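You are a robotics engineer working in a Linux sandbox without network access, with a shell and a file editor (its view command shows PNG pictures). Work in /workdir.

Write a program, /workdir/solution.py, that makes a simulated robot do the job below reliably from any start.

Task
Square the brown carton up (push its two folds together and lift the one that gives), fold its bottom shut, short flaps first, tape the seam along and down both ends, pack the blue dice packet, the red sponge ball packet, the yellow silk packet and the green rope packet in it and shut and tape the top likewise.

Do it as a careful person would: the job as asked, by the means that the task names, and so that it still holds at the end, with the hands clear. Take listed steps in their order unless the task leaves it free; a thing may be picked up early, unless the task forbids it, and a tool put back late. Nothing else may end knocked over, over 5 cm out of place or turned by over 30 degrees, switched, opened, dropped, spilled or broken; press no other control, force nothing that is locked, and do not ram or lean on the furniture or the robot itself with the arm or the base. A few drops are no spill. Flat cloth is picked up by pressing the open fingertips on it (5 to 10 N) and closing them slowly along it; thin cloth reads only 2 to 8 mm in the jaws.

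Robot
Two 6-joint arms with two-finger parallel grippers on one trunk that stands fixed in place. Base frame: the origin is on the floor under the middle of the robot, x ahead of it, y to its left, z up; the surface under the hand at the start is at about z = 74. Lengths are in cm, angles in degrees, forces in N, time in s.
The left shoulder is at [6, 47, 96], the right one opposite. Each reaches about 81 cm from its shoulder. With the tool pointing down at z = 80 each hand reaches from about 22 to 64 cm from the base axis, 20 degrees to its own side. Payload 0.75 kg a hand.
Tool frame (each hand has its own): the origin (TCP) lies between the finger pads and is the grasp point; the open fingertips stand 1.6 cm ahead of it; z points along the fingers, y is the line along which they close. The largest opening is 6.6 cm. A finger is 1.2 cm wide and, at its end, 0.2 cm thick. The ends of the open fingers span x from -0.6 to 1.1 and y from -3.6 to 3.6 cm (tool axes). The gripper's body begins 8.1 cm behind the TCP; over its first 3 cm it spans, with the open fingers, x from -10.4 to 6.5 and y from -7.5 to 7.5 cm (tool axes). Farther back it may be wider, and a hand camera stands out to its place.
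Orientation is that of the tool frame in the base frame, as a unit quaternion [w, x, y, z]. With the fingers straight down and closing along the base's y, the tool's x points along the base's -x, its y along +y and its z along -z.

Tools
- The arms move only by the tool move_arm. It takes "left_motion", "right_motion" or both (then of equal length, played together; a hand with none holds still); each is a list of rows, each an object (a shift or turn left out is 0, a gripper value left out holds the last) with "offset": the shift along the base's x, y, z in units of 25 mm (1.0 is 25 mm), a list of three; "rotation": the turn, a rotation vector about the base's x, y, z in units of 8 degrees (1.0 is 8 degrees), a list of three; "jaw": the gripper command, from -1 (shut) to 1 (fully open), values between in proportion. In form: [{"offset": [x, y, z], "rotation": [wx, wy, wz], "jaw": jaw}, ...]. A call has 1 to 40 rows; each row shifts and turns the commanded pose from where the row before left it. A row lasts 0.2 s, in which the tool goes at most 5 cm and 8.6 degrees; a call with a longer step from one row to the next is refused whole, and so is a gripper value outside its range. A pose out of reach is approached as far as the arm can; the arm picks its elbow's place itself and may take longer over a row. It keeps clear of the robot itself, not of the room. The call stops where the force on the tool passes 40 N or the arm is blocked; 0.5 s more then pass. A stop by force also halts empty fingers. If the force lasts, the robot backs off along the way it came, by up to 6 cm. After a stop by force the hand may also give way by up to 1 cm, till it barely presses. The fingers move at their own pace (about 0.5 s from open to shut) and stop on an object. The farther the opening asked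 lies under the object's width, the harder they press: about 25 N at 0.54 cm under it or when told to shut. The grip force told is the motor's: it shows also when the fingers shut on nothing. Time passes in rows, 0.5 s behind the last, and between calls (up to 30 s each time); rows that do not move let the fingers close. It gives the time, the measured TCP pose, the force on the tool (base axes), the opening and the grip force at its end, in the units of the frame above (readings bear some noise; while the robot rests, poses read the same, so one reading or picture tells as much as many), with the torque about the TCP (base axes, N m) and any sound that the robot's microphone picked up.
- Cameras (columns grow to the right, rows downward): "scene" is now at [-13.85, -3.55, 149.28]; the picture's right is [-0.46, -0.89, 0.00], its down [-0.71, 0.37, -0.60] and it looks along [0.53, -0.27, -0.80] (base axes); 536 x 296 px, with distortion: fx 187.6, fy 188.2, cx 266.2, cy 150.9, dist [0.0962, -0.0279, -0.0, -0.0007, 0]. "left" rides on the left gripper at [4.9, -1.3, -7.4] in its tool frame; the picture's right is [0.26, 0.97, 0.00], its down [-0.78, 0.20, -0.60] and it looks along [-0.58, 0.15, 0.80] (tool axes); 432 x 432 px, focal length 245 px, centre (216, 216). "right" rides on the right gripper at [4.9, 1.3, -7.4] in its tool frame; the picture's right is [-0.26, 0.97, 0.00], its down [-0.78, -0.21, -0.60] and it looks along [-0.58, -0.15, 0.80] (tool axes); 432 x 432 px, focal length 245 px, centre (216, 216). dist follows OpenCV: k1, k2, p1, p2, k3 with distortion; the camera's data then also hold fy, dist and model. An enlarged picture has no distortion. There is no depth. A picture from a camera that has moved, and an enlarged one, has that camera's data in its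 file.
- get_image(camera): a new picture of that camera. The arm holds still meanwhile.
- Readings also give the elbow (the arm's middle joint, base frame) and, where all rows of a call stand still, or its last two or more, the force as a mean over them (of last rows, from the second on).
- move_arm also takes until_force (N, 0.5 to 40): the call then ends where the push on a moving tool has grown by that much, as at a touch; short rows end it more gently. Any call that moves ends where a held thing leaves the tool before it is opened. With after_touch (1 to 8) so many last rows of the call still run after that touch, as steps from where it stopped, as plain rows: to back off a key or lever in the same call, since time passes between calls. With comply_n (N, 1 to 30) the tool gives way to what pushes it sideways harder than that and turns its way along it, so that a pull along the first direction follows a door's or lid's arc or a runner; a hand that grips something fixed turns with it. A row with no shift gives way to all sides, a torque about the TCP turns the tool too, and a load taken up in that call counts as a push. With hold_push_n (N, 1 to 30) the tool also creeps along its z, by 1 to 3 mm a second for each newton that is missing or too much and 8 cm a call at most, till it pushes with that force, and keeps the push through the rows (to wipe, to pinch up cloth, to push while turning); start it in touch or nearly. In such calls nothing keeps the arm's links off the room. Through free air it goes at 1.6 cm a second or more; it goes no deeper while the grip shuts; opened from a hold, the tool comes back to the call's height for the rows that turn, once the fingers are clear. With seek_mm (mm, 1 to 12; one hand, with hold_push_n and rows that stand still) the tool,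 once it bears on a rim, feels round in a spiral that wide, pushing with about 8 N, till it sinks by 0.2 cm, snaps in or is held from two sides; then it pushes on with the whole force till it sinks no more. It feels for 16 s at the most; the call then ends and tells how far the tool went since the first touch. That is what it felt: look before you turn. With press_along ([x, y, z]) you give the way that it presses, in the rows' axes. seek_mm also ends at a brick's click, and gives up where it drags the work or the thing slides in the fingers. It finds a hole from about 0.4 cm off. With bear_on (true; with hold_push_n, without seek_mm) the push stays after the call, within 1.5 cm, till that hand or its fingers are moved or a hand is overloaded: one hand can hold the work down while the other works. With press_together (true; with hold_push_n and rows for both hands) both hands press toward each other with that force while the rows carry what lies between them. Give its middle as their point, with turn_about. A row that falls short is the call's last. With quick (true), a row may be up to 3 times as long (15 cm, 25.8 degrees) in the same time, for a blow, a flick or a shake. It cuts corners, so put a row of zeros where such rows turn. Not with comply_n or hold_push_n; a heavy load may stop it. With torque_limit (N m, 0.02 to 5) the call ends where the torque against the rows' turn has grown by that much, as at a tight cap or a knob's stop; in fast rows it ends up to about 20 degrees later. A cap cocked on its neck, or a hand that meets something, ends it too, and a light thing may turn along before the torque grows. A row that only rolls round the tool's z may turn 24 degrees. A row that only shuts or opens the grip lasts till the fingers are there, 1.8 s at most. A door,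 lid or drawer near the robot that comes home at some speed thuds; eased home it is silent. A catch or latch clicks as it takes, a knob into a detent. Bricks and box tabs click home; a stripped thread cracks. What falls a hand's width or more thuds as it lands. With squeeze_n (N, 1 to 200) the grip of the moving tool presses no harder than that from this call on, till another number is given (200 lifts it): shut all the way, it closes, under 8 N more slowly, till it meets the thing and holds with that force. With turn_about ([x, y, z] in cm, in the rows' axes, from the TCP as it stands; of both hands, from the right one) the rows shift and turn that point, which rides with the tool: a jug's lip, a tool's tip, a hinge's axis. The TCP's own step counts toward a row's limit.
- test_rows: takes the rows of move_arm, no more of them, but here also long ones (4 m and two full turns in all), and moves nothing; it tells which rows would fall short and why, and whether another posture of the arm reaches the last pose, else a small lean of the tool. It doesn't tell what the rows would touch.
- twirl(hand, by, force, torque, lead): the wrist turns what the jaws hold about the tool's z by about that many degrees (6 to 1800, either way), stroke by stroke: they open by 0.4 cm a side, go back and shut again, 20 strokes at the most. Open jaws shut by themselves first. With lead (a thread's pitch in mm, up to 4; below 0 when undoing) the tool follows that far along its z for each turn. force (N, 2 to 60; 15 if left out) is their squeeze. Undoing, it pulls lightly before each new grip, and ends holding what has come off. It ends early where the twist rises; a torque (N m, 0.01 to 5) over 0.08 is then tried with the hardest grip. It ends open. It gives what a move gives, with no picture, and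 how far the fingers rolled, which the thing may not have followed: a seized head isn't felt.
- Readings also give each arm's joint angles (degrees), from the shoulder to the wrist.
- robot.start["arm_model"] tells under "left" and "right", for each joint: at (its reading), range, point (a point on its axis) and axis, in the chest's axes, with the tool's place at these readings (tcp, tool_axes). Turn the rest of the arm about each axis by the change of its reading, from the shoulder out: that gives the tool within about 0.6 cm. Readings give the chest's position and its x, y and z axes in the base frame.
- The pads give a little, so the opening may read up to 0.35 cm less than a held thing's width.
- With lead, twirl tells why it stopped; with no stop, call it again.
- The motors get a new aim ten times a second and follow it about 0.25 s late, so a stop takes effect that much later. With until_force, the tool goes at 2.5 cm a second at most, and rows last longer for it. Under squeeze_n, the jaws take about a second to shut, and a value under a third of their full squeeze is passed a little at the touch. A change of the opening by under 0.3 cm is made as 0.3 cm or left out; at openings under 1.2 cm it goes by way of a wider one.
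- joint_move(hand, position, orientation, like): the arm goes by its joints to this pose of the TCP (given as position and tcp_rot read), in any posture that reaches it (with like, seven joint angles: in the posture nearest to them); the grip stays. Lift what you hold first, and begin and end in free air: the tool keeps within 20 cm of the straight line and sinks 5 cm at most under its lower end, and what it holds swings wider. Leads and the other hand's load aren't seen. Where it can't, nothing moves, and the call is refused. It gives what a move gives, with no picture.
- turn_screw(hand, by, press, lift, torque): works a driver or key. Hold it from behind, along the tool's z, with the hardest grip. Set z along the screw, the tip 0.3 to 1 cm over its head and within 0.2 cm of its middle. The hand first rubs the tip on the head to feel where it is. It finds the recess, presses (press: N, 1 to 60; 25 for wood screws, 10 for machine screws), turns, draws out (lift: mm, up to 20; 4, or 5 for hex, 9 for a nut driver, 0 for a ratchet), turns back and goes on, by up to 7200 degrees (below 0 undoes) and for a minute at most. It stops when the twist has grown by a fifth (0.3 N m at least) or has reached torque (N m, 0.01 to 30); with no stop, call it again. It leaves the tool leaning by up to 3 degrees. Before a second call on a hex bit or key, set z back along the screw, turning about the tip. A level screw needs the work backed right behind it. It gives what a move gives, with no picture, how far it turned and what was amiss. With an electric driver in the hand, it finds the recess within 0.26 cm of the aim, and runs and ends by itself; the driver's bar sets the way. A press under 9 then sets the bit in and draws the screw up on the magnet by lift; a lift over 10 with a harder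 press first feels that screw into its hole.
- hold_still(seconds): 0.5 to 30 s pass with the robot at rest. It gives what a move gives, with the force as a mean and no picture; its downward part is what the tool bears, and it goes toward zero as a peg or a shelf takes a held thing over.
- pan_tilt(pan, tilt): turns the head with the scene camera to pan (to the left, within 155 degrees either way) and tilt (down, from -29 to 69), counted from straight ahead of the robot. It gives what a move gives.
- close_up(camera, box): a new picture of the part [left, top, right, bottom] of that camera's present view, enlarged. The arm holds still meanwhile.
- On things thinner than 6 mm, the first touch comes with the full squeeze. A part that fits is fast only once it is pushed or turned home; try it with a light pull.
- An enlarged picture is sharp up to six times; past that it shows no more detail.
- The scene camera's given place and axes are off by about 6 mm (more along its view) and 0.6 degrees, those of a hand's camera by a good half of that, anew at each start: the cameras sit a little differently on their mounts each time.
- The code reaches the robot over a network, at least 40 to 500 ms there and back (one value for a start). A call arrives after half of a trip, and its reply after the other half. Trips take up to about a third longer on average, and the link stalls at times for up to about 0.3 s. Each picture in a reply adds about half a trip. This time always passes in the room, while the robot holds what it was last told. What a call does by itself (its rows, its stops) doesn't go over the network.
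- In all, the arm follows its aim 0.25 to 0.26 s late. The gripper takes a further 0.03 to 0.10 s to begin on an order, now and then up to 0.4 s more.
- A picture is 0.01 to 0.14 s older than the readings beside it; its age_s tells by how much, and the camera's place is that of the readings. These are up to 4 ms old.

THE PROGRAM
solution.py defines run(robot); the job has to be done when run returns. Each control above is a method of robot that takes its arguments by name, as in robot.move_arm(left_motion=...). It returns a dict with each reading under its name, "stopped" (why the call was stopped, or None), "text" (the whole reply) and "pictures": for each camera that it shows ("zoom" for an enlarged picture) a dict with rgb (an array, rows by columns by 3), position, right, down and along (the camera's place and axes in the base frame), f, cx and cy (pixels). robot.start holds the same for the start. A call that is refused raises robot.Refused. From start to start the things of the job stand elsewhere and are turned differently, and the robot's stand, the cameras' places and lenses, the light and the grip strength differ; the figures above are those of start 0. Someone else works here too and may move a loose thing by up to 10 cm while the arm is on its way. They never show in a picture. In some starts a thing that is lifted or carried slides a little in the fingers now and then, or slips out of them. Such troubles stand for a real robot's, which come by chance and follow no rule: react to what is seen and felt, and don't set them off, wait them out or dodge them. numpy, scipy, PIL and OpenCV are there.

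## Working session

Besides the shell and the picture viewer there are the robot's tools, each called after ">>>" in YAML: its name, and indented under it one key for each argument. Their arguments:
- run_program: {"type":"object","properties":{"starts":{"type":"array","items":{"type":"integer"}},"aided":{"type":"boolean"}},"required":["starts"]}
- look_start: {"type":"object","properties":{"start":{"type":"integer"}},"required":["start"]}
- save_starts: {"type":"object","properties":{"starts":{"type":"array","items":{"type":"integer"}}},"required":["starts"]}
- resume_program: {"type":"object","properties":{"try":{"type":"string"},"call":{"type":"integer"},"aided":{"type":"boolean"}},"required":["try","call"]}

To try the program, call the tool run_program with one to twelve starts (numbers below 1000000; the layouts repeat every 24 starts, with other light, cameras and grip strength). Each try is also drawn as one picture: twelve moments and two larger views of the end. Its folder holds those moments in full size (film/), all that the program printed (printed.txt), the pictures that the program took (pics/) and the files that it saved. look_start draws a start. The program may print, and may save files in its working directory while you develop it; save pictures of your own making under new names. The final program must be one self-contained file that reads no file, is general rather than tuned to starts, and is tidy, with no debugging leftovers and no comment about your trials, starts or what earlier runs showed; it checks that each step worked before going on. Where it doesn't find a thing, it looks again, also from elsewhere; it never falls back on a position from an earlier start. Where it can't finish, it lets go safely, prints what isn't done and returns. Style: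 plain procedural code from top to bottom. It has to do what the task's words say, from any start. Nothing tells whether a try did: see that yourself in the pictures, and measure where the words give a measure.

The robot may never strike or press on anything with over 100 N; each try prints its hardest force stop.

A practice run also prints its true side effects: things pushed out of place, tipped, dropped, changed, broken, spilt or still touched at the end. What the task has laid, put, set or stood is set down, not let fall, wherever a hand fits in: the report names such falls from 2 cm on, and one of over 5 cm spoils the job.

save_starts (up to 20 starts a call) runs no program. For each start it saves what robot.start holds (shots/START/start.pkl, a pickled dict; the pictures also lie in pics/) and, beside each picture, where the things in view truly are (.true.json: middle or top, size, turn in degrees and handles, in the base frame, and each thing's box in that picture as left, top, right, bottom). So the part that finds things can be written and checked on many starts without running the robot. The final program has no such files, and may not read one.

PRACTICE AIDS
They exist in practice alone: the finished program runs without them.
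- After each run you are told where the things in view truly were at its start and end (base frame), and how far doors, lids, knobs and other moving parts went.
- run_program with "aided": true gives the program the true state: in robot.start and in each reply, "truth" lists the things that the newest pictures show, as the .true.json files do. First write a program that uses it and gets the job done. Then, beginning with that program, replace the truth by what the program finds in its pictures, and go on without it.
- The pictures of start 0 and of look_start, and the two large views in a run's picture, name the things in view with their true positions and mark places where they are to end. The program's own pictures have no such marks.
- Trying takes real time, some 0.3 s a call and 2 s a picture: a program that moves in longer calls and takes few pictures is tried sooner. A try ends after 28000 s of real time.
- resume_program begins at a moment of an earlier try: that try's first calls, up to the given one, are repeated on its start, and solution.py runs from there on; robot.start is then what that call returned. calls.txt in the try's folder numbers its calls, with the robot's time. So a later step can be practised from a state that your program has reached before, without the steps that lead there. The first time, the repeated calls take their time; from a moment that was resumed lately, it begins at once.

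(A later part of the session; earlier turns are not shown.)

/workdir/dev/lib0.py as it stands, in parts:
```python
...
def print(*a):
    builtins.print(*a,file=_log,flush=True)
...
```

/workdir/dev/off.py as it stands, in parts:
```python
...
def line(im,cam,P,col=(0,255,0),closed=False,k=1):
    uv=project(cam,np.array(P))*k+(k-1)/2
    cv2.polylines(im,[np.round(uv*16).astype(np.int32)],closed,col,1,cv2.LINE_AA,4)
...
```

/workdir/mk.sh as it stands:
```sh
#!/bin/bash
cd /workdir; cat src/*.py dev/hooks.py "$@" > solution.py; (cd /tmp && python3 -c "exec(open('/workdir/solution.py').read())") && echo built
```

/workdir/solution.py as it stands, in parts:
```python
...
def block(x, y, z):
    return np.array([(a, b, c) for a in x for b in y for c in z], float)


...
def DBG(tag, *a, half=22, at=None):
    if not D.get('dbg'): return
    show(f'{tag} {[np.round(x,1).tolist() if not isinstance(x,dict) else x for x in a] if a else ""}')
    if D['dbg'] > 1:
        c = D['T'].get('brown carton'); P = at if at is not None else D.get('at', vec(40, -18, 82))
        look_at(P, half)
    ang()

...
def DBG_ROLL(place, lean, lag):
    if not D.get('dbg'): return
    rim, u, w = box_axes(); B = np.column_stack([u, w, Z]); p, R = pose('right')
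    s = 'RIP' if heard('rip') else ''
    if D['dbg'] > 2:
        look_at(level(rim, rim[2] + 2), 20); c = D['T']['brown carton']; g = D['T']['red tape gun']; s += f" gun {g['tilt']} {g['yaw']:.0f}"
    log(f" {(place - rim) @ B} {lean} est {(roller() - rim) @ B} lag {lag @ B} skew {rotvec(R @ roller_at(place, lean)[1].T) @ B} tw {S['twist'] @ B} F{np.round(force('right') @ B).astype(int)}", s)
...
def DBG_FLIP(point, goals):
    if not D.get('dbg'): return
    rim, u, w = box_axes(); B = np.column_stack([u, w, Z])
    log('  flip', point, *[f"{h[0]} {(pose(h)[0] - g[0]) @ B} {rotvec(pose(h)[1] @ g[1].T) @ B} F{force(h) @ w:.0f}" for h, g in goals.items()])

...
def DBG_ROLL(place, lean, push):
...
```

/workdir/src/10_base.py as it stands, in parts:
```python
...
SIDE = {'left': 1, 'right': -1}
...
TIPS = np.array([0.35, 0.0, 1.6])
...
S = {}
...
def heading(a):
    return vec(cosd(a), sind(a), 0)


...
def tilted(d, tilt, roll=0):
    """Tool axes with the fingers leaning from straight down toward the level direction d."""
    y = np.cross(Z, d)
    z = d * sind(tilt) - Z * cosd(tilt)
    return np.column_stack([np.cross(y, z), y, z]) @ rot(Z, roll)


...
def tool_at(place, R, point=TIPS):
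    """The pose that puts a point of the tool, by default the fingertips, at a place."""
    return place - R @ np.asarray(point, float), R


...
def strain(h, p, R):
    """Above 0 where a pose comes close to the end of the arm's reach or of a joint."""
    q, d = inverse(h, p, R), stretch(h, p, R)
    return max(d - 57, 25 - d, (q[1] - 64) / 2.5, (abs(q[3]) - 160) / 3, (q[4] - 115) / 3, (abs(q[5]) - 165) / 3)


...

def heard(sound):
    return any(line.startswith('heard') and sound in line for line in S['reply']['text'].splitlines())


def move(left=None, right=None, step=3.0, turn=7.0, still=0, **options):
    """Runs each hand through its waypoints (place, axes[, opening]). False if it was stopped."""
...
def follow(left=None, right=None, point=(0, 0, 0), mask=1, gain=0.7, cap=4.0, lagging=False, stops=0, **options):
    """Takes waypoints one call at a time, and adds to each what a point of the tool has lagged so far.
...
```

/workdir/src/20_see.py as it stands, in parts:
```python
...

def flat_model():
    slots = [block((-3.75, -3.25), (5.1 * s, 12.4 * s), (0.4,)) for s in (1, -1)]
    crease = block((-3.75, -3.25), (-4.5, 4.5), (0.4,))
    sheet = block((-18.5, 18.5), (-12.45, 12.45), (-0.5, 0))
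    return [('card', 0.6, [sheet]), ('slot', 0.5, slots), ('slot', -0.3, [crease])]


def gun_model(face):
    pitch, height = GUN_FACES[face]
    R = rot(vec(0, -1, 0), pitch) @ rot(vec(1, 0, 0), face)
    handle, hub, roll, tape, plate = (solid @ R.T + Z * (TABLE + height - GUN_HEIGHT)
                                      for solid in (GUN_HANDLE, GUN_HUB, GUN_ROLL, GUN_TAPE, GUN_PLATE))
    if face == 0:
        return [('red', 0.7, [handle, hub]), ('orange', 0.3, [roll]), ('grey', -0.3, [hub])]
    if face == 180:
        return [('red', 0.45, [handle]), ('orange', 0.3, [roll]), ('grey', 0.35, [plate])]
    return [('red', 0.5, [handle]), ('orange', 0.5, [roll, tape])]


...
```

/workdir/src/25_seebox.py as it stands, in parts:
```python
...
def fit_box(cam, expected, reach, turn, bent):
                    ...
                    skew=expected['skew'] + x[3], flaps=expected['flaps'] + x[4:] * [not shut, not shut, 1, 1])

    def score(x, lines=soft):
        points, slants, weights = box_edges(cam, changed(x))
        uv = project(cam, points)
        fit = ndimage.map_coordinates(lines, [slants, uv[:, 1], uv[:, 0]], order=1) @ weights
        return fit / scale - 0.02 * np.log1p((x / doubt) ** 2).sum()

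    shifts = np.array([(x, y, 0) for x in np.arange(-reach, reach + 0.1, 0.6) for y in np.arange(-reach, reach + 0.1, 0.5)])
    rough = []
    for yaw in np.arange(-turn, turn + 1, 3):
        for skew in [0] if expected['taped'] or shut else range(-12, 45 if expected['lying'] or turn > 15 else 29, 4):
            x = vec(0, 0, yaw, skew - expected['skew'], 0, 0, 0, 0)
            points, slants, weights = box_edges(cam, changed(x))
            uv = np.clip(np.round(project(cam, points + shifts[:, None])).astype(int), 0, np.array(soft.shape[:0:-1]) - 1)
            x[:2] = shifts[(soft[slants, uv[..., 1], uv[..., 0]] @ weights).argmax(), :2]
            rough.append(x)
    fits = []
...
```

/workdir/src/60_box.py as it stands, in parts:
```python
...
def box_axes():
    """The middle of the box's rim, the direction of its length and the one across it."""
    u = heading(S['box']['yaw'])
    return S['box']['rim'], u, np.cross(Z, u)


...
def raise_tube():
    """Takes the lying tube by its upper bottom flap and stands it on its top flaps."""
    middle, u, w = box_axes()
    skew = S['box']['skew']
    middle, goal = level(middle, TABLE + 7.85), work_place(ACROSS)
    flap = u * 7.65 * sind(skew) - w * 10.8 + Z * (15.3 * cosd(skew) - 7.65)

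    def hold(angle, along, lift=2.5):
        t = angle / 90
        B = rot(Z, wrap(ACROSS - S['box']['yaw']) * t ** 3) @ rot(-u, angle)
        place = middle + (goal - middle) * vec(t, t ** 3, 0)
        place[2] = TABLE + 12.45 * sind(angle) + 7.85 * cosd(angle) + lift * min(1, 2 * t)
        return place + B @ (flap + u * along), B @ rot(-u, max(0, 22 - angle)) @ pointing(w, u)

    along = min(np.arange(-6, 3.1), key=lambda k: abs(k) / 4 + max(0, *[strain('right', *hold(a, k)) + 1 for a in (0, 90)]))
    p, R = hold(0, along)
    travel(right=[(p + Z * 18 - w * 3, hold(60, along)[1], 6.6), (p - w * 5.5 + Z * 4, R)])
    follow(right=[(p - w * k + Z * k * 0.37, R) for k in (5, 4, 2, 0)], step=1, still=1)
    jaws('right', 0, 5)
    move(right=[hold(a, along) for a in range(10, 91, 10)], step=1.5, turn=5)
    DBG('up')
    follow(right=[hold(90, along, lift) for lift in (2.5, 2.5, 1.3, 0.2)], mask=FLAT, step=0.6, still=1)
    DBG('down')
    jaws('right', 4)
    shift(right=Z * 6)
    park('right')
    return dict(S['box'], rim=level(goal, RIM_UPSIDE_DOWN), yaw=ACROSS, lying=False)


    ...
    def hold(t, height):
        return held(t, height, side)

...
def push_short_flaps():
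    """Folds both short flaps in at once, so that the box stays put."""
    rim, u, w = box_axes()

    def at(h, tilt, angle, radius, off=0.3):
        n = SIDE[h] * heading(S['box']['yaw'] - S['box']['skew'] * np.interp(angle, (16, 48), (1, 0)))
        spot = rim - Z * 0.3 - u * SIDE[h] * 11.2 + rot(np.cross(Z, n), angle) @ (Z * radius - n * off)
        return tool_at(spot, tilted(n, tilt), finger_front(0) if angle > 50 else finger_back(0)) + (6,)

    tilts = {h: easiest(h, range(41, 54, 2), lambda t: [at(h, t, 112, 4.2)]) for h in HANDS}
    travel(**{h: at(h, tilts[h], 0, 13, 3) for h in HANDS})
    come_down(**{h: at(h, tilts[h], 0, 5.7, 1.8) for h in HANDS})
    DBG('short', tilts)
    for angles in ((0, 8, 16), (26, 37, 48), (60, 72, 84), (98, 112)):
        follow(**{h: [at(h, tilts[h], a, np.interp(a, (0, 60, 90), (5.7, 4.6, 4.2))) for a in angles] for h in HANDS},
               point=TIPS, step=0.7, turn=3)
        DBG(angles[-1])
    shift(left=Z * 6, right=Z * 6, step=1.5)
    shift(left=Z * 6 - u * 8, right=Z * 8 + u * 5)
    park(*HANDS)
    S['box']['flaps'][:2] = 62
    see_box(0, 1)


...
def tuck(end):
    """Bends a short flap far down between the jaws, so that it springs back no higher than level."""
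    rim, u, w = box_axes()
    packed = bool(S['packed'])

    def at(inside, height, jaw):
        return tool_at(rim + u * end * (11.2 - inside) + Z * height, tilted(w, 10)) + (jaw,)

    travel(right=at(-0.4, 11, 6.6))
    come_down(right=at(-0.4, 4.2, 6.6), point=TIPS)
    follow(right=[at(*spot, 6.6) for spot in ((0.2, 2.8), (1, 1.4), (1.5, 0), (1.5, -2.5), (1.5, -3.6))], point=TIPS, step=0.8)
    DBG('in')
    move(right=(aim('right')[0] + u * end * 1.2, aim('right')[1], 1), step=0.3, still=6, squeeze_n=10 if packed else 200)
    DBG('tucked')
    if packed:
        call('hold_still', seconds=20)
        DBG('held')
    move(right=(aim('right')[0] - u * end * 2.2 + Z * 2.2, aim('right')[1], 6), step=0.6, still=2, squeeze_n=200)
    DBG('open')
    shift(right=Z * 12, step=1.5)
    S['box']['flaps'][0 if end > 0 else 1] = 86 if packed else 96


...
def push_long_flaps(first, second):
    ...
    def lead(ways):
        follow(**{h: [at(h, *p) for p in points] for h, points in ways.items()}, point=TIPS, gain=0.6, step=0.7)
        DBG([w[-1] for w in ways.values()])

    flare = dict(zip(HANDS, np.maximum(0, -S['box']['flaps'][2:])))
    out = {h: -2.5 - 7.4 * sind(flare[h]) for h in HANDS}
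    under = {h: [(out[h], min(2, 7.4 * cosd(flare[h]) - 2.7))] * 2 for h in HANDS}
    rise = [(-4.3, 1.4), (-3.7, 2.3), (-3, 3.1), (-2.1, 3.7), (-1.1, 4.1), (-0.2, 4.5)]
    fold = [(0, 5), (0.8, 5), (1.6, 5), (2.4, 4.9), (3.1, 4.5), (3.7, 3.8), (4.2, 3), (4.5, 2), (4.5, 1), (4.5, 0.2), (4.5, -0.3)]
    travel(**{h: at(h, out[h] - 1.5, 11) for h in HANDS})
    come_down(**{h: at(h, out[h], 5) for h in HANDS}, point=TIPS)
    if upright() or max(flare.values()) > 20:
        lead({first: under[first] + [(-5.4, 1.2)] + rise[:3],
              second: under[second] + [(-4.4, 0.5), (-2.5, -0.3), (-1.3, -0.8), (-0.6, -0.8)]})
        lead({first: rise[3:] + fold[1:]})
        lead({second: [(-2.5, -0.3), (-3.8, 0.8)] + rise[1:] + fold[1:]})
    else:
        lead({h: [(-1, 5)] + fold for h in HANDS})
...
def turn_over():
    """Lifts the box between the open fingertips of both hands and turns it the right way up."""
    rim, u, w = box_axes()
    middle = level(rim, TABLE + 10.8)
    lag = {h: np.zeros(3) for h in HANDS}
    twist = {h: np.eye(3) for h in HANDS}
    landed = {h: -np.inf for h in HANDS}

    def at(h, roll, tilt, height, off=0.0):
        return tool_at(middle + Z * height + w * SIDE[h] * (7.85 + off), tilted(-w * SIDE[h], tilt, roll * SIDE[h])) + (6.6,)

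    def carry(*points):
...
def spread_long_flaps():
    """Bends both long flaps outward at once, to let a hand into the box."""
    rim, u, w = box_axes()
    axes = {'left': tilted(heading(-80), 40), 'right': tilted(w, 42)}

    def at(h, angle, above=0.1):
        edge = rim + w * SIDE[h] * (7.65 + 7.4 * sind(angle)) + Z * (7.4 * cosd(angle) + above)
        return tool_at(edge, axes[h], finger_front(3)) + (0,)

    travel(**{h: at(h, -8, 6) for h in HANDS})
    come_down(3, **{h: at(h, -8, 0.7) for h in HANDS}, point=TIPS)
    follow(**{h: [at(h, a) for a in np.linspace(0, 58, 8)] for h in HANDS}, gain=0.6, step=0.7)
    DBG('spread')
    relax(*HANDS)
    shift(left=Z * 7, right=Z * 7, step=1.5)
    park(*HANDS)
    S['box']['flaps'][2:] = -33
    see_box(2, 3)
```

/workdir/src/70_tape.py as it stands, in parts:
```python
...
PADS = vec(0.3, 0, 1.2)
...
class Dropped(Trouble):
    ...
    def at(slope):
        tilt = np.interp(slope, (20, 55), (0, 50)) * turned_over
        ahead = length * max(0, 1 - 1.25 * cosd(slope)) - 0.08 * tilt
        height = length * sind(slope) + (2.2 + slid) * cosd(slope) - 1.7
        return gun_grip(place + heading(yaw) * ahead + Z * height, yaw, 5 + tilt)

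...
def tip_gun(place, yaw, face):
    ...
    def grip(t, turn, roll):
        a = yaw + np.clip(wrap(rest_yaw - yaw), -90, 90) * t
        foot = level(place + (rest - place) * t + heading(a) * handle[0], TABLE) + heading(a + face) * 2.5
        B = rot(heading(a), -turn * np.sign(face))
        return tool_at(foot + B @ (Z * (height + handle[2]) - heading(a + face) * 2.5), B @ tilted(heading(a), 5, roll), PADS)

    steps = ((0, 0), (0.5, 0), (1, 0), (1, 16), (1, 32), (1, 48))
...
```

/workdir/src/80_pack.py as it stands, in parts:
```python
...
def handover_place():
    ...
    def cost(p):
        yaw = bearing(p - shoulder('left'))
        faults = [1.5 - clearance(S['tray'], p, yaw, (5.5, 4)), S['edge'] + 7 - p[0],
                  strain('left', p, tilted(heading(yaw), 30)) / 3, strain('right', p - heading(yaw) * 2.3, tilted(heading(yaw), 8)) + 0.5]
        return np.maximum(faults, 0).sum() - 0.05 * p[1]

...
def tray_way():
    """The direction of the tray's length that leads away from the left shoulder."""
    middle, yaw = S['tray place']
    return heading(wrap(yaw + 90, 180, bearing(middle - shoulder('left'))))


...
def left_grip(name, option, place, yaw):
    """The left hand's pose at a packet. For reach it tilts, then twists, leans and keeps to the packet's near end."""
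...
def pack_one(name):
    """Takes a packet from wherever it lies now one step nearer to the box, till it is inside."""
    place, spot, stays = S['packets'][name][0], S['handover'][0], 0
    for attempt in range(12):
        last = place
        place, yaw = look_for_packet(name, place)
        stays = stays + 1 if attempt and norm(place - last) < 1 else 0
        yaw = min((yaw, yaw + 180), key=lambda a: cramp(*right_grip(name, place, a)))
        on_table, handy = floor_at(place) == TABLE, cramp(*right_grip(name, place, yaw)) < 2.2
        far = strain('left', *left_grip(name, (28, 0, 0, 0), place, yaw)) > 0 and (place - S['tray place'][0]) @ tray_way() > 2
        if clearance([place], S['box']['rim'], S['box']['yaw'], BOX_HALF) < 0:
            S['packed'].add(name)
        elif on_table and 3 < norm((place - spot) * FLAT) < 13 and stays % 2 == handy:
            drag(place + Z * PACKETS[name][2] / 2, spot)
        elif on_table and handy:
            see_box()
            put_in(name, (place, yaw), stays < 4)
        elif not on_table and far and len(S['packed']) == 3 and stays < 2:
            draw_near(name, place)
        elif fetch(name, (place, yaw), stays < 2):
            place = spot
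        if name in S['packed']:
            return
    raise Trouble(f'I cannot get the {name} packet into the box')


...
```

View /workdir/view/a.png

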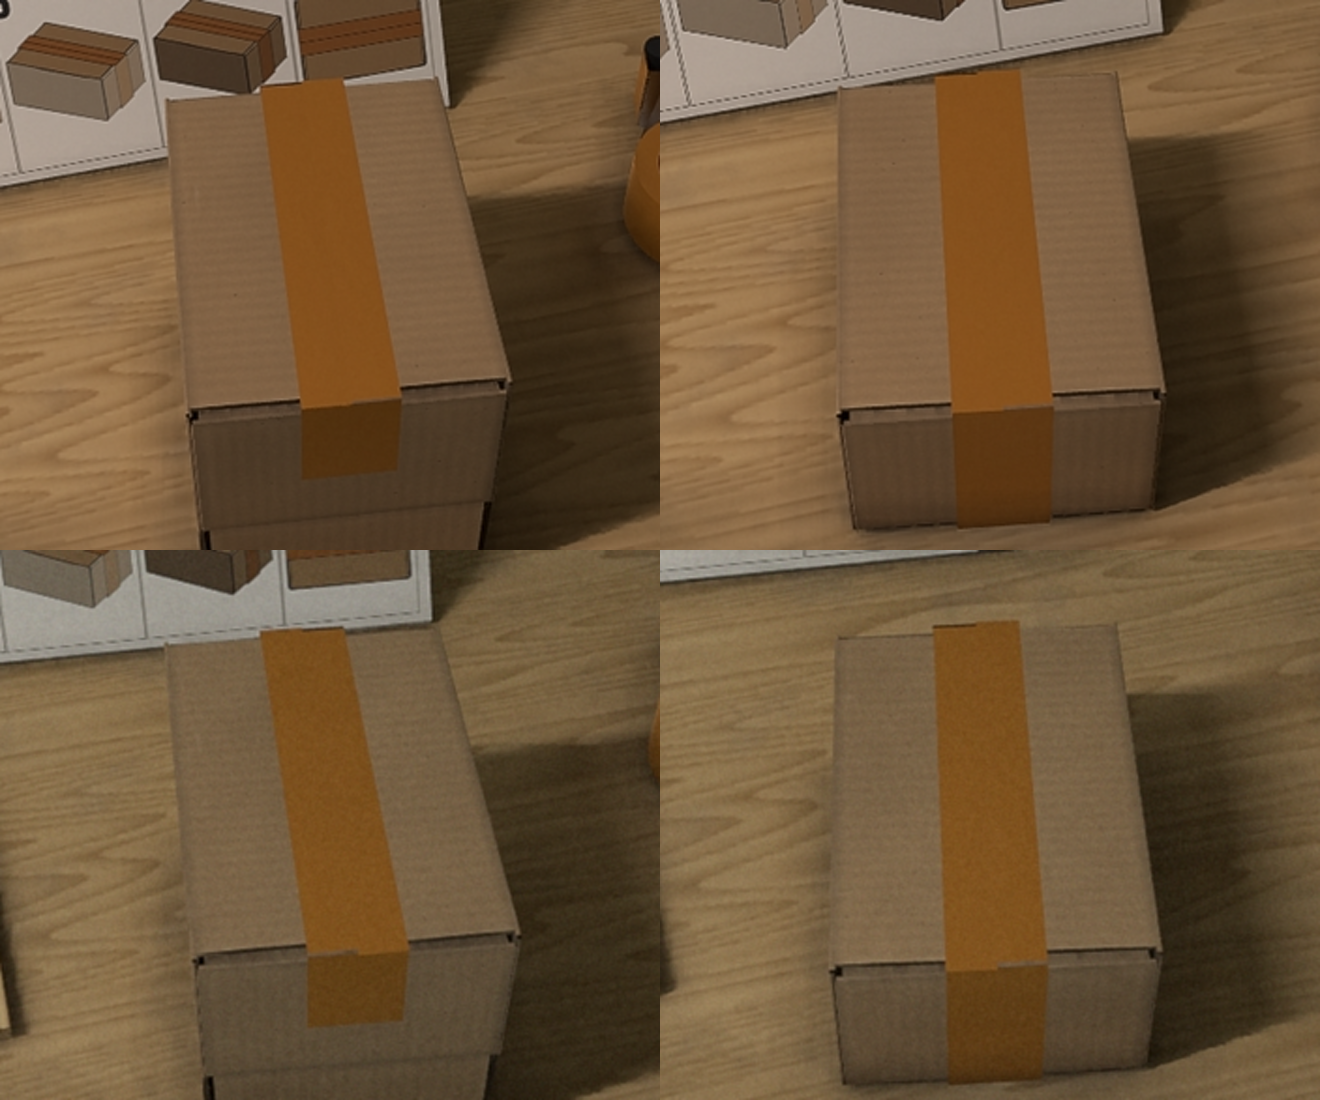

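```bash
cd /workdir && cat > src/00_doc.py <<'E'
"""Sets up the flat carton, tapes its bottom, packs the four packets and tapes its top.

The arms and the scene camera are first calibrated against each other. Every step then finds its things
in fresh pictures, and is checked by sight or by feel and tried again if it did not work.
"""
E
python3 - <<'E'
p='src/20_see.py'; s=open(p).read()
s=s.replace("def gun_model(face):\n","def gun_model(face):\n    \"\"\"What shows of the gun when it lies one of its four ways.\"\"\"\n")
s=s.replace("def flat_model():\n","def flat_model():\n    \"\"\"The flat carton: a sheet with two slots between its flaps, which tell its left from its right.\"\"\"\n")
open(p,'w').write(s)
E
cat > final.sh <<'E'
#!/bin/bash
cd /workdir; cat src/*.py | grep -v '^\s*\(DBG\|DBG_ROLL\|DBG_FLIP\|log\)(' > solution.py
python3 - <<'P'
import ast,collections,builtins
src=open('/workdir/solution.py').read(); t=ast.parse(src); exec(src,g:={})
used=collections.Counter(n.id for n in ast.walk(t) if isinstance(n,ast.Name) and isinstance(n.ctx,ast.Load))
print('unused globals',[k for k in g if not used[k] and k not in('run','__builtins__','__doc__')])
for f in t.body:
    if isinstance(f,ast.FunctionDef):
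        st={n.id for n in ast.walk(f) if isinstance(n,ast.Name) and isinstance(n.ctx,ast.Store)}|{a.arg for n in ast.walk(f) if isinstance(n,ast.arguments) for a in n.args+n.kwonlyargs+[x for x in(n.vararg,n.kwarg) if x]}|{n.name for n in ast.walk(f) if isinstance(n,(ast.FunctionDef,ast.ExceptHandler)) and n is not f and n.name}
        ld={n.id for n in ast.walk(f) if isinstance(n,ast.Name) and isinstance(n.ctx,ast.Load)}
        if st-ld-{'_'}: print('unused in',f.name,st-ld-{'_'})
        if ld-st-set(g)-set(dir(builtins)): print('UNDEFINED in',f.name,ld-st-set(g)-set(dir(builtins)))
print(len(src.splitlines()),'lines; longest',max(map(len,src.splitlines())))
P
E
chmod +x final.sh; ./final.sh; grep -n "DBG\|log(" solution.py | grep -v "np.log"; awk 'length>122{print FILENAME":"FNR": "length}' src/*.py
```

```text
unused globals ['heard']
unused in push_short_flaps {'w'}
unused in turn_over {'u'}
unused in spread_long_flaps {'u'}
2165 lines; longest 138
src/25_seebox.py:87: 124
src/60_box.py:75: 124
src/60_box.py:213: 127
src/60_box.py:285: 130
src/60_box.py:332: 125
src/70_tape.py:175: 126
src/80_pack.py:15: 138
src/80_pack.py:224: 127
```

```bash
cd /workdir && python3 - <<'E'
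def sub(p,*pairs):
    s=open(p).read()
    for a,b in pairs:
        assert s.count(a)==1,(p,a,s.count(a))
        s=s.replace(a,b)
    open(p,'w').write(s)
h='''def heard(sound):
    return any(line.startswith('heard') and sound in line for line in S['reply']['text'].splitlines())


'''
sub('src/10_base.py',(h,''))
open('dev/hooks.py','a').write('\n'+h)
sub('src/60_box.py',
('''so that the box stays put."""
    rim, u, w = box_axes()''','''so that the box stays put."""
    rim, u, _ = box_axes()'''),
('''turns it the right way up."""
    rim, u, w = box_axes()''','''turns it the right way up."""
    rim, _, w = box_axes()'''),
('''to let a hand into the box."""
    rim, u, w = box_axes()''','''to let a hand into the box."""
    rim, _, w = box_axes()'''),
('''    along = min(np.arange(-6, 3.1), key=lambda k: abs(k) / 4 + max(0, *[strain('right', *hold(a, k)) + 1 for a in (0, 90)]))
''','''    along = min(np.arange(-6, 3.1),
                key=lambda k: abs(k) / 4 + max(0, *[strain('right', *hold(a, k)) + 1 for a in (0, 90)]))
'''),
('''    follow(right=[at(*spot, 6.6) for spot in ((0.2, 2.8), (1, 1.4), (1.5, 0), (1.5, -2.5), (1.5, -3.6))], point=TIPS, step=0.8)
''','''    follow(right=[at(*spot, 6.6) for spot in ((0.2, 2.8), (1, 1.4), (1.5, 0), (1.5, -2.5), (1.5, -3.6))],
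           point=TIPS, step=0.8)
'''),
('''(3.7, 3.8), (4.2, 3), (4.5, 2), (4.5, 1), (4.5, 0.2), (4.5, -0.3)]''','''(3.7, 3.8), (4.2, 3),
            (4.5, 2), (4.5, 1), (4.5, 0.2), (4.5, -0.3)]'''),
('''        return tool_at(middle + Z * height + w * SIDE[h] * (7.85 + off), tilted(-w * SIDE[h], tilt, roll * SIDE[h])) + (6.6,)
''','''        out = w * SIDE[h]
        return tool_at(middle + Z * height + out * (7.85 + off), tilted(-out, tilt, roll * SIDE[h])) + (6.6,)
'''))
sub('src/25_seebox.py',('''    shifts = np.array([(x, y, 0) for x in np.arange(-reach, reach + 0.1, 0.6) for y in np.arange(-reach, reach + 0.1, 0.5)])
''','''    shifts = block(np.arange(-reach, reach + 0.1, 0.6), np.arange(-reach, reach + 0.1, 0.5), (0,))
'''))
sub('src/70_tape.py',('''        return tool_at(foot + B @ (Z * (height + handle[2]) - heading(a + face) * 2.5), B @ tilted(heading(a), 5, roll), PADS)
''','''        spot = foot + B @ (Z * (height + handle[2]) - heading(a + face) * 2.5)
        return tool_at(spot, B @ tilted(heading(a), 5, roll), PADS)
'''))
sub('src/80_pack.py',('''tilted(heading(yaw), 30)) / 3, strain('right',''','''tilted(heading(yaw), 30)) / 3,
                  strain('right','''),
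('''        far = strain('left', *left_grip(name, (28, 0, 0, 0), place, yaw)) > 0 and (place - S['tray place'][0]) @ tray_way() > 2
''','''        far = (strain('left', *left_grip(name, (28, 0, 0, 0), place, yaw)) > 0
               and (place - S['tray place'][0]) @ tray_way() > 2)
'''))
E
./final.sh; cp solution.py dev/final_a.py
```

```text
unused globals []
2168 lines; longest 122
```

>>> run_program:
  starts: [1000,1011,1022,1033,1044,1055,1066,1077,1088,1099,1110,1121]

```text
start 1000: the program ran to its end; ended at 2056 s after 1158 calls; force stops 0; side effects: none; picture: runs/168_start1000/film.png
truly, at the start (base frame, cm): brown carton middle [45.5, -17.3, 74.2], turned -57.0 degrees; blue dice packet middle [35.0, 7.6, 76.0], turned -84.0 degrees; brown carton inside top [41.8, -19.7, 81.8], turned -57.0 degrees; red sponge ball packet middle [41.2, 13.4, 76.5], turned -89.0 degrees; yellow silk packet middle [48.0, 8.7, 75.8], turned -85.0 degrees; green rope packet middle [54.0, 13.0, 76.3], turned -90.0 degrees; stock tray middle [44.3, 10.5, 74.6], turned -87.0 degrees; brown carton left bottom flap middle [36.5, -18.9, 74.8], turned to 0.0 degrees (shut 90.0, open 0.0); brown carton front bottom flap middle [38.1, -22.1, 74.2], turned to 0.0 degrees (shut 90.0, open 0.0); brown carton left wall middle [43.6, -14.3, 74.8], turned to 2.0 degrees (shut 90.0, open 0.0); brown carton back bottom flap middle [46.3, -34.7, 75.1], turned to 0.0 degrees (shut 90.0, open 0.0); brown carton left top flap middle [50.7, -9.7, 74.8], turned to 0.0 degrees (shut 90.0, open 0.0); brown carton back wall middle [53.7, -29.8, 75.1], turned to 178.0 degrees (shut 90.0, open 0.0); brown carton front top flap middle [53.0, -12.4, 74.2], turned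 to 0.0 degrees (shut 90.0, open 0.0); brown carton back top flap middle [61.2, -25.0, 75.1], turned to 0.0 degrees (shut 90.0, open 0.0); red tape gun middle [51.9, -51.3, 76.9], turned 10.0 degrees
truly, at the end (base frame, cm): brown carton middle [38.0, -23.7, 79.2], turned 168.0 degrees; green rope packet middle [33.9, -18.5, 76.4], turned 168.0 degrees; brown carton front top flap middle [38.8, -19.9, 84.3], turned to 89.9 degrees (shut 90.0, open 0.0); red tape gun middle [51.8, -51.3, 76.9], turned 13.0 degrees; brown carton right top flap middle [32.5, -14.8, 83.9], turned to 90.0 degrees (shut 90.0, open 0.0); brown carton left top flap middle [47.0, -17.6, 83.9], turned to 90.0 degrees (shut 90.0, open 0.0); brown carton right wall middle [28.8, -13.9, 79.2], turned to 91.6 degrees (shut 90.0, open 0.0)
truly, parts that move: brown carton left bottom flap turns from 90 (shut) to 0 (open) degrees: 0 at the start, 0 to 169.4 on the way, 89.7 at the end; brown carton front bottom flap turns from 90 (shut) to 0 (open) degrees: 0 at the start, -1.9 to 90.5 on the way, 90 at the end; brown carton left wall turns from 90 (shut) to 0 (open) degrees: 2 at the start, 2 to 135 on the way, 91.6 at the end; brown carton back bottom flap turns from 90 (shut) to 0 (open) degrees: 0 at the start, -1.6 to 90.5 on the way, 90 at the end; brown carton left top flap turns from 90 (shut) to 0 (open) degrees: 0 at the start, 0 to 146.6 on the way, 90 at the end; brown carton back wall turns from 90 (shut) to 0 (open) degrees: 178 at the start, 45 to 178 on the way, 88.4 at the end; brown carton front top flap turns from 90 (shut) to 0 (open) degrees: 0 at the start, -56.1 to 90.3 on the way, 89.9 at the end; brown carton back top flap turns from 90 (shut) to 0 (open) degrees: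 0 at the start, -56.5 to 90.4 on the way, 90.3 at the end

start 1011: the program ran to its end; ended at 2206 s after 1097 calls; force stops 0; side effects: none; picture: runs/168_start1011/film.png
truly, at the start (base frame, cm): brown carton middle [43.2, -11.9, 74.2], turned -89.0 degrees; blue dice packet middle [57.0, 20.3, 76.0], turned 105.0 degrees; brown carton inside top [38.8, -12.0, 81.8], turned -89.0 degrees; red sponge ball packet middle [51.8, 13.5, 76.5], turned 100.0 degrees; yellow silk packet middle [44.3, 17.0, 75.8], turned 104.0 degrees; green rope packet middle [39.1, 11.7, 76.3], turned 99.0 degrees; stock tray middle [48.2, 15.8, 74.6], turned 102.0 degrees; brown carton left bottom flap middle [34.7, -8.5, 74.8], turned to 0.0 degrees (shut 90.0, open 0.0); brown carton front bottom flap middle [34.3, -12.0, 74.2], turned to 0.0 degrees (shut 90.0, open 0.0); brown carton left wall middle [43.2, -8.4, 74.8], turned to 2.0 degrees (shut 90.0, open 0.0); brown carton back bottom flap middle [34.5, -27.0, 75.1], turned to 0.0 degrees (shut 90.0, open 0.0); brown carton back wall middle [43.4, -26.9, 75.1], turned to 178.0 degrees (shut 90.0, open 0.0); brown carton left top flap middle [51.7, -8.3, 74.8], turned to 0.0 degrees (shut 90.0, open 0.0); brown carton front top flap middle [52.1, -11.8, 74.2], turned to 0.0 degrees (shut 90.0, open 0.0); brown carton back top flap middle [52.2, -26.8, 75.1], turned to 0.0 degrees (shut 90.0, open 0.0)
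truly, at the end (base frame, cm): brown carton middle [38.0, -23.7, 79.2], turned 170.0 degrees; blue dice packet middle [44.6, -20.6, 76.1], turned 170.0 degrees; red tape gun middle [51.3, -48.2, 76.9], turned 28.0 degrees; brown carton front top flap middle [38.7, -19.9, 84.3], turned to 89.9 degrees (shut 90.0, open 0.0); brown carton right top flap middle [32.0, -14.7, 83.9], turned to 90.0 degrees (shut 90.0, open 0.0); brown carton left top flap middle [46.5, -17.4, 83.9], turned to 90.1 degrees (shut 90.0, open 0.0); brown carton right wall middle [28.2, -14.1, 79.2], turned to 89.0 degrees (shut 90.0, open 0.0); brown carton back top flap middle [39.8, -12.3, 84.3], turned to 90.3 degrees (shut 90.0, open 0.0)
truly, parts that move: brown carton left bottom flap turns from 90 (shut) to 0 (open) degrees: 0 at the start, 0 to 163.7 on the way, 89.7 at the end; brown carton front bottom flap turns from 90 (shut) to 0 (open) degrees: 0 at the start, -2.6 to 90.8 on the way, 90 at the end; brown carton left wall turns from 90 (shut) to 0 (open) degrees: 2 at the start, 2 to 135 on the way, 89 at the end; brown carton back bottom flap turns from 90 (shut) to 0 (open) degrees: 0 at the start, -9.2 to 90.7 on the way, 90 at the end; brown carton back wall turns from 90 (shut) to 0 (open) degrees: 178 at the start, 45 to 178 on the way, 91 at the end; brown carton left top flap turns from 90 (shut) to 0 (open) degrees: 0 at the start, 0 to 146.5 on the way, 90.1 at the end; brown carton front top flap turns from 90 (shut) to 0 (open) degrees: 0 at the start, -52.7 to 90.4 on the way, 89.9 at the end; brown carton back top flap turns from 90 (shut) to 0 (open) degrees: 0 at the start, -95.1 to 90.4 on the way, 90.3 at the end

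start 1022: the program ran to its end; ended at 2149 s after 1199 calls; force stops 0; side effects: none; picture: runs/168_start1022/film.png
truly, at the start (base frame, cm): blue dice packet middle [42.2, 15.7, 76.0], turned -102.0 degrees; brown carton inside top [36.9, -14.6, 81.8], turned -105.0 degrees; red sponge ball packet middle [49.9, 19.4, 76.5], turned -107.0 degrees; yellow silk packet middle [55.0, 12.8, 75.8], turned -103.0 degrees; green rope packet middle [62.0, 15.1, 76.3], turned -108.0 degrees; brown carton left bottom flap middle [33.9, -10.2, 74.8], turned to 0.0 degrees (shut 90.0, open 0.0); brown carton front bottom flap middle [32.6, -13.5, 74.2], turned to 0.0 degrees (shut 90.0, open 0.0); brown carton left wall middle [42.1, -12.3, 74.8], turned to 2.0 degrees (shut 90.0, open 0.0); brown carton back bottom flap middle [28.8, -28.0, 75.1], turned to 0.0 degrees (shut 90.0, open 0.0); brown carton back wall middle [37.4, -30.2, 75.1], turned to 178.0 degrees (shut 90.0, open 0.0); brown carton left top flap middle [50.3, -14.5, 74.8], turned to 0.0 degrees (shut 90.0, open 0.0); brown carton front top flap middle [49.8, -18.0, 74.2], turned to 0.0 degrees (shut 90.0, open 0.0); brown carton back top flap middle [46.0, -32.5, 75.1], turned to 0.0 degrees (shut 90.0, open 0.0); stock tray middle [52.0, 15.7, 74.6], turned -105.0 degrees
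truly, at the end (base frame, cm): brown carton middle [38.5, -23.0, 79.2], turned 167.0 degrees; brown carton inside top [40.3, -15.6, 74.8], turned 167.0 degrees; green rope packet middle [34.2, -17.7, 76.4], turned 168.0 degrees; brown carton front top flap middle [39.4, -19.3, 84.3], turned to 90.0 degrees (shut 90.0, open 0.0); red tape gun middle [54.3, -47.4, 76.9], turned 20.0 degrees; brown carton right top flap middle [33.1, -13.8, 83.9], turned to 90.0 degrees (shut 90.0, open 0.0); brown carton left top flap middle [47.4, -17.3, 83.9], turned to 90.0 degrees (shut 90.0, open 0.0); brown carton front bottom flap middle [39.4, -19.3, 74.2], turned to 90.0 degrees (shut 90.0, open 0.0); brown carton right wall middle [29.3, -12.9, 79.2], turned to 89.4 degrees (shut 90.0, open 0.0)
truly, parts that move: brown carton left bottom flap turns from 90 (shut) to 0 (open) degrees: 0 at the start, 0 to 167.6 on the way, 89.7 at the end; brown carton front bottom flap turns from 90 (shut) to 0 (open) degrees: 0 at the start, -1.9 to 90.6 on the way, 90 at the end; brown carton left wall turns from 90 (shut) to 0 (open) degrees: 2 at the start, 2 to 135 on the way, 89.4 at the end; brown carton back bottom flap turns from 90 (shut) to 0 (open) degrees: 0 at the start, -5.2 to 90.7 on the way, 90 at the end; brown carton back wall turns from 90 (shut) to 0 (open) degrees: 178 at the start, 45 to 178 on the way, 90.6 at the end; brown carton left top flap turns from 90 (shut) to 0 (open) degrees: 0 at the start, -0.1 to 146.5 on the way, 90 at the end; brown carton front top flap turns from 90 (shut) to 0 (open) degrees: 0 at the start, -56.1 to 90.5 on the way, 90 at the end; brown carton back top flap turns from 90 (shut) to 0 (open) degrees: 0 at the start, -53.4 to 90.4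 on the way, 90.3 at the end

start 1033: the program ran to its end; ended at 2011 s after 1134 calls; force stops 0; side effects: none; picture: runs/168_start1033/film.png
truly, at the start (base frame, cm): brown carton middle [43.5, -13.8, 74.2], turned -91.0 degrees; blue dice packet middle [52.5, 6.3, 76.0], turned 4.0 degrees; brown carton inside top [39.0, -13.7, 81.8], turned -91.0 degrees; red sponge ball packet middle [46.9, 12.8, 76.5], turned -1.0 degrees; yellow silk packet middle [51.9, 19.4, 75.8], turned 3.0 degrees; green rope packet middle [47.8, 25.6, 76.3], turned -2.0 degrees; brown carton front bottom flap middle [34.6, -13.6, 74.2], turned to 0.0 degrees (shut 90.0, open 0.0); brown carton back bottom flap middle [34.4, -28.6, 75.1], turned to 0.0 degrees (shut 90.0, open 0.0); brown carton left bottom flap middle [35.1, -10.1, 74.8], turned to 0.0 degrees (shut 90.0, open 0.0); brown carton back wall middle [43.3, -28.8, 75.1], turned to 178.0 degrees (shut 90.0, open 0.0); brown carton left wall middle [43.6, -10.3, 74.8], turned to 2.0 degrees (shut 90.0, open 0.0); brown carton front top flap middle [52.4, -13.9, 74.2], turned to 0.0 degrees (shut 90.0, open 0.0); brown carton back top flap middle [52.2, -28.9, 75.1], turned to 0.0 degrees (shut 90.0, open 0.0); brown carton left top flap middle [52.1, -10.4, 74.8], turned to 0.0 degrees (shut 90.0, open 0.0); stock tray middle [49.9, 15.8, 74.6], turned 1.0 degrees; red tape gun middle [54.1, -47.1, 76.9], turned 3.0 degrees
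truly, at the end (base frame, cm): brown carton middle [39.3, -24.0, 79.2], turned 169.0 degrees; blue dice packet middle [45.8, -20.9, 76.1], turned -8.0 degrees; brown carton front top flap middle [40.1, -20.2, 84.3], turned to 90.3 degrees (shut 90.0, open 0.0); red tape gun middle [54.4, -47.4, 76.9], turned 3.0 degrees; brown carton right top flap middle [33.5, -14.9, 83.9], turned to 90.0 degrees (shut 90.0, open 0.0); brown carton right wall middle [29.7, -14.2, 79.2], turned to 88.5 degrees (shut 90.0, open 0.0); brown carton back top flap middle [41.2, -12.6, 84.3], turned to 90.3 degrees (shut 90.0, open 0.0); red t-shirt middle [64.4, 42.7, 79.0], its own corners (two of the hem, then the upper outer ends) [[60.1, 32.8, 74.6], [61.9, 36.0, 74.5], [68.4, 33.0, 77.4], [66.9, 33.0, 74.8]], the middle of its top edge [66.6, 48.5, 82.3], 12% lying open
truly, parts that move: brown carton front bottom flap turns from 90 (shut) to 0 (open) degrees: 0 at the start, -2.1 to 90.9 on the way, 90 at the end; brown carton back bottom flap turns from 90 (shut) to 0 (open) degrees: 0 at the start, -5.9 to 90.7 on the way, 90 at the end; brown carton left bottom flap turns from 90 (shut) to 0 (open) degrees: 0 at the start, 0 to 169.1 on the way, 89.7 at the end; brown carton back wall turns from 90 (shut) to 0 (open) degrees: 178 at the start, 45 to 178 on the way, 91.5 at the end; brown carton left wall turns from 90 (shut) to 0 (open) degrees: 2 at the start, 2 to 135 on the way, 88.5 at the end; brown carton front top flap turns from 90 (shut) to 0 (open) degrees: 0 at the start, -59.9 to 90.4 on the way, 90.3 at the end; brown carton back top flap turns from 90 (shut) to 0 (open) degrees: 0 at the start, -57.5 to 90.3 on the way, 90.3 at the end; brown carton left top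 flap turns from 90 (shut) to 0 (open) degrees: 0 at the start, -0.1 to 146.7 on the way, 90 at the end

start 1044: the program ran to its end; ended at 2065 s after 1178 calls; force stops 0; side effects: none; picture: runs/168_start1044/film.png
truly, at the start (base frame, cm): blue dice packet middle [40.1, 4.6, 76.0], turned -84.0 degrees; brown carton inside top [47.3, -20.3, 81.8], turned -102.0 degrees; red sponge ball packet middle [46.3, 10.4, 76.5], turned -89.0 degrees; yellow silk packet middle [53.2, 5.8, 75.8], turned -85.0 degrees; green rope packet middle [59.2, 10.1, 76.3], turned -90.0 degrees; brown carton front bottom flap middle [43.0, -19.4, 74.2], turned to 0.0 degrees (shut 90.0, open 0.0); brown carton back bottom flap middle [40.0, -34.0, 75.1], turned to 0.0 degrees (shut 90.0, open 0.0); brown carton left bottom flap middle [44.1, -16.0, 74.8], turned to 0.0 degrees (shut 90.0, open 0.0); brown carton back wall middle [48.6, -35.9, 75.1], turned to 178.0 degrees (shut 90.0, open 0.0); brown carton left wall middle [52.4, -17.7, 74.8], turned to 2.0 degrees (shut 90.0, open 0.0); stock tray middle [49.5, 7.6, 74.6], turned -87.0 degrees; brown carton front top flap middle [60.4, -23.0, 74.2], turned to 0.0 degrees (shut 90.0, open 0.0); brown carton back top flap middle [57.3, -37.7, 75.1], turned to 0.0 degrees (shut 90.0, open 0.0); brown carton left top flap middle [60.7, -19.5, 74.8], turned to 0.0 degrees (shut 90.0, open 0.0); red tape gun middle [54.6, -57.8, 76.9], turned -2.0 degrees
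truly, at the end (base frame, cm): brown carton middle [39.0, -23.5, 79.2], turned 171.0 degrees; brown carton inside top [40.2, -15.9, 74.8], turned 171.0 degrees; green rope packet middle [34.2, -18.6, 76.4], turned 170.0 degrees; brown carton front top flap middle [39.6, -19.7, 84.3], turned to 90.0 degrees (shut 90.0, open 0.0); red tape gun middle [54.4, -57.6, 76.9], turned 1.0 degrees; brown carton right top flap middle [33.2, -14.9, 83.9], turned to 90.0 degrees (shut 90.0, open 0.0); brown carton right wall middle [29.4, -14.2, 79.2], turned to 91.6 degrees (shut 90.0, open 0.0)
truly, parts that move: brown carton front bottom flap turns from 90 (shut) to 0 (open) degrees: 0 at the start, -2 to 90.4 on the way, 90 at the end; brown carton back bottom flap turns from 90 (shut) to 0 (open) degrees: 0 at the start, -1.9 to 90.5 on the way, 90 at the end; brown carton left bottom flap turns from 90 (shut) to 0 (open) degrees: 0 at the start, 0 to 170.1 on the way, 89.7 at the end; brown carton back wall turns from 90 (shut) to 0 (open) degrees: 178 at the start, 45 to 178 on the way, 88.4 at the end; brown carton left wall turns from 90 (shut) to 0 (open) degrees: 2 at the start, 2 to 135 on the way, 91.6 at the end; brown carton front top flap turns from 90 (shut) to 0 (open) degrees: 0 at the start, -60.3 to 90.3 on the way, 90 at the end; brown carton back top flap turns from 90 (shut) to 0 (open) degrees: 0 at the start, -52.3 to 90.3 on the way, 90.3 at the end; brown carton left top flap turns from 90 (shut) to 0 (open) degrees: 0 at the start, 0 to 146.5 on the way, 90 at the end

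start 1055: the program ran to its end; ended at 2033 s after 1147 calls; force stops 0; side effects: none; picture: runs/168_start1055/film.png
truly, at the start (base frame, cm): brown carton middle [41.7, -7.6, 74.2], turned -88.0 degrees; blue dice packet middle [35.8, 16.3, 76.0], turned -88.0 degrees; brown carton inside top [37.2, -7.8, 81.8], turned -88.0 degrees; red sponge ball packet middle [42.4, 21.7, 76.5], turned -93.0 degrees; yellow silk packet middle [48.9, 16.6, 75.8], turned -89.0 degrees; green rope packet middle [55.2, 20.5, 76.3], turned -94.0 degrees; stock tray middle [45.4, 18.6, 74.6], turned -91.0 degrees; brown carton left bottom flap middle [33.1, -4.5, 74.8], turned to 0.0 degrees (shut 90.0, open 0.0); brown carton front bottom flap middle [32.8, -8.0, 74.2], turned to 0.0 degrees (shut 90.0, open 0.0); brown carton left wall middle [41.6, -4.1, 74.8], turned to 2.0 degrees (shut 90.0, open 0.0); brown carton back bottom flap middle [33.4, -23.0, 75.1], turned to 0.0 degrees (shut 90.0, open 0.0); brown carton back wall middle [42.3, -22.6, 75.1], turned to 178.0 degrees (shut 90.0, open 0.0); brown carton left top flap middle [50.0, -3.8, 74.8], turned to 0.0 degrees (shut 90.0, open 0.0); brown carton front top flap middle [50.6, -7.3, 74.2], turned to 0.0 degrees (shut 90.0, open 0.0); brown carton back top flap middle [51.2, -22.2, 75.1], turned to 0.0 degrees (shut 90.0, open 0.0); red tape gun middle [49.0, -40.8, 76.9], turned 22.0 degrees
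truly, at the end (base frame, cm): brown carton middle [37.8, -23.9, 79.2], turned 169.0 degrees; brown carton inside top [39.2, -16.4, 74.8], turned 169.0 degrees; green rope packet middle [33.6, -19.0, 76.4], turned 168.0 degrees; brown carton front top flap middle [38.5, -20.2, 84.3], turned to 89.9 degrees (shut 90.0, open 0.0); red tape gun middle [48.8, -40.7, 76.9], turned 22.0 degrees; brown carton right top flap middle [32.2, -15.2, 83.9], turned to 90.0 degrees (shut 90.0, open 0.0); brown carton left top flap middle [46.8, -17.7, 83.9], turned to 90.0 degrees (shut 90.0, open 0.0); brown carton right wall middle [28.5, -14.4, 79.2], turned to 92.0 degrees (shut 90.0, open 0.0); brown carton back top flap middle [40.5, -12.7, 84.3], turned to 90.3 degrees (shut 90.0, open 0.0); red t-shirt middle [64.4, 47.6, 79.0], its own corners (two of the hem, then the upper outer ends) [[60.1, 37.8, 74.6], [61.9, 41.0, 74.5], [68.4, 38.0, 77.4], [66.9, 38.0, 74.8]], the middle of its top edge [66.6, 53.4, 82.3], 12% lying open
truly, parts that move: brown carton left bottom flap turns from 90 (shut) to 0 (open) degrees: 0 at the start, 0 to 170.4 on the way, 89.7 at the end; brown carton front bottom flap turns from 90 (shut) to 0 (open) degrees: 0 at the start, -2 to 90.4 on the way, 90 at the end; brown carton left wall turns from 90 (shut) to 0 (open) degrees: 2 at the start, 2 to 135 on the way, 92 at the end; brown carton back bottom flap turns from 90 (shut) to 0 (open) degrees: 0 at the start, -5 to 90.4 on the way, 90 at the end; brown carton back wall turns from 90 (shut) to 0 (open) degrees: 178 at the start, 45 to 178 on the way, 88 at the end; brown carton left top flap turns from 90 (shut) to 0 (open) degrees: 0 at the start, -0.1 to 146.6 on the way, 90 at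 the end; brown carton front top flap turns from 90 (shut) to 0 (open) degrees: 0 at the start, -57.4 to 90.3 on the way, 89.9 at the end; brown carton back top flap turns from 90 (shut) to 0 (open) degrees: 0 at the start, -58 to 90.3 on the way, 90.3 at the end

start 1066: the program ran to its end; ended at 2168 s after 1176 calls; force stops 1, the hardest at 40 N; side effects: none; picture: runs/168_start1066/film.png
truly, at the start (base frame, cm): brown carton middle [47.6, -25.3, 74.2], turned -85.0 degrees; blue dice packet middle [46.0, 5.7, 76.0], turned -91.0 degrees; brown carton inside top [43.1, -25.7, 81.8], turned -85.0 degrees; red sponge ball packet middle [52.9, 10.8, 76.5], turned -96.0 degrees; yellow silk packet middle [59.1, 5.4, 75.8], turned -92.0 degrees; green rope packet middle [65.6, 9.0, 76.3], turned -97.0 degrees; brown carton left bottom flap middle [38.8, -22.5, 74.8], turned to 0.0 degrees (shut 90.0, open 0.0); brown carton front bottom flap middle [38.7, -26.0, 74.2], turned to 0.0 degrees (shut 90.0, open 0.0); brown carton left wall middle [47.3, -21.8, 74.8], turned to 2.0 degrees (shut 90.0, open 0.0); brown carton back bottom flap middle [39.9, -40.9, 75.1], turned to 0.0 degrees (shut 90.0, open 0.0); brown carton back wall middle [48.8, -40.2, 75.1], turned to 178.0 degrees (shut 90.0, open 0.0); brown carton left top flap middle [55.8, -21.1, 74.8], turned to 0.0 degrees (shut 90.0, open 0.0); brown carton front top flap middle [56.4, -24.6, 74.2], turned to 0.0 degrees (shut 90.0, open 0.0); brown carton back top flap middle [57.6, -39.5, 75.1], turned to 0.0 degrees (shut 90.0, open 0.0); stock tray middle [55.7, 7.6, 74.6], turned -94.0 degrees
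truly, at the end (base frame, cm): brown carton middle [41.3, -22.5, 79.2], turned 169.0 degrees; green rope packet middle [36.4, -17.6, 76.4], turned 170.0 degrees; brown carton front top flap middle [42.1, -18.8, 84.3], turned to 90.3 degrees (shut 90.0, open 0.0); brown carton right top flap middle [35.5, -13.5, 83.9], turned to 90.0 degrees (shut 90.0, open 0.0); red tape gun middle [59.4, -57.9, 76.9], turned -6.0 degrees
truly, parts that move: brown carton left bottom flap turns from 90 (shut) to 0 (open) degrees: 0 at the start, 0 to 172 on the way, 89.7 at the end; brown carton front bottom flap turns from 90 (shut) to 0 (open) degrees: 0 at the start, -2.5 to 91 on the way, 90 at the end; brown carton left wall turns from 90 (shut) to 0 (open) degrees: 2 at the start, 2 to 135 on the way, 89.2 at the end; brown carton back bottom flap turns from 90 (shut) to 0 (open) degrees: 0 at the start, -5.4 to 91 on the way, 90 at the end; brown carton back wall turns from 90 (shut) to 0 (open) degrees: 178 at the start, 45 to 178 on the way, 90.8 at the end; brown carton left top flap turns from 90 (shut) to 0 (open) degrees: 0 at the start, 0 to 146.4 on the way, 90 at the end; brown carton front top flap turns from 90 (shut) to 0 (open) degrees: 0 at the start, -55.8 to 90.4 on the way, 90.3 at the end; brown carton back top flap turns from 90 (shut) to 0 (open) degrees: 0 at the start, -52.3 to 90.3 on the way, 90.3 at the end

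start 1077: the program ran to its end; ended at 1736 s after 947 calls; force stops 11, the hardest at 58 N; side effects: none; picture: runs/168_start1077/film.png
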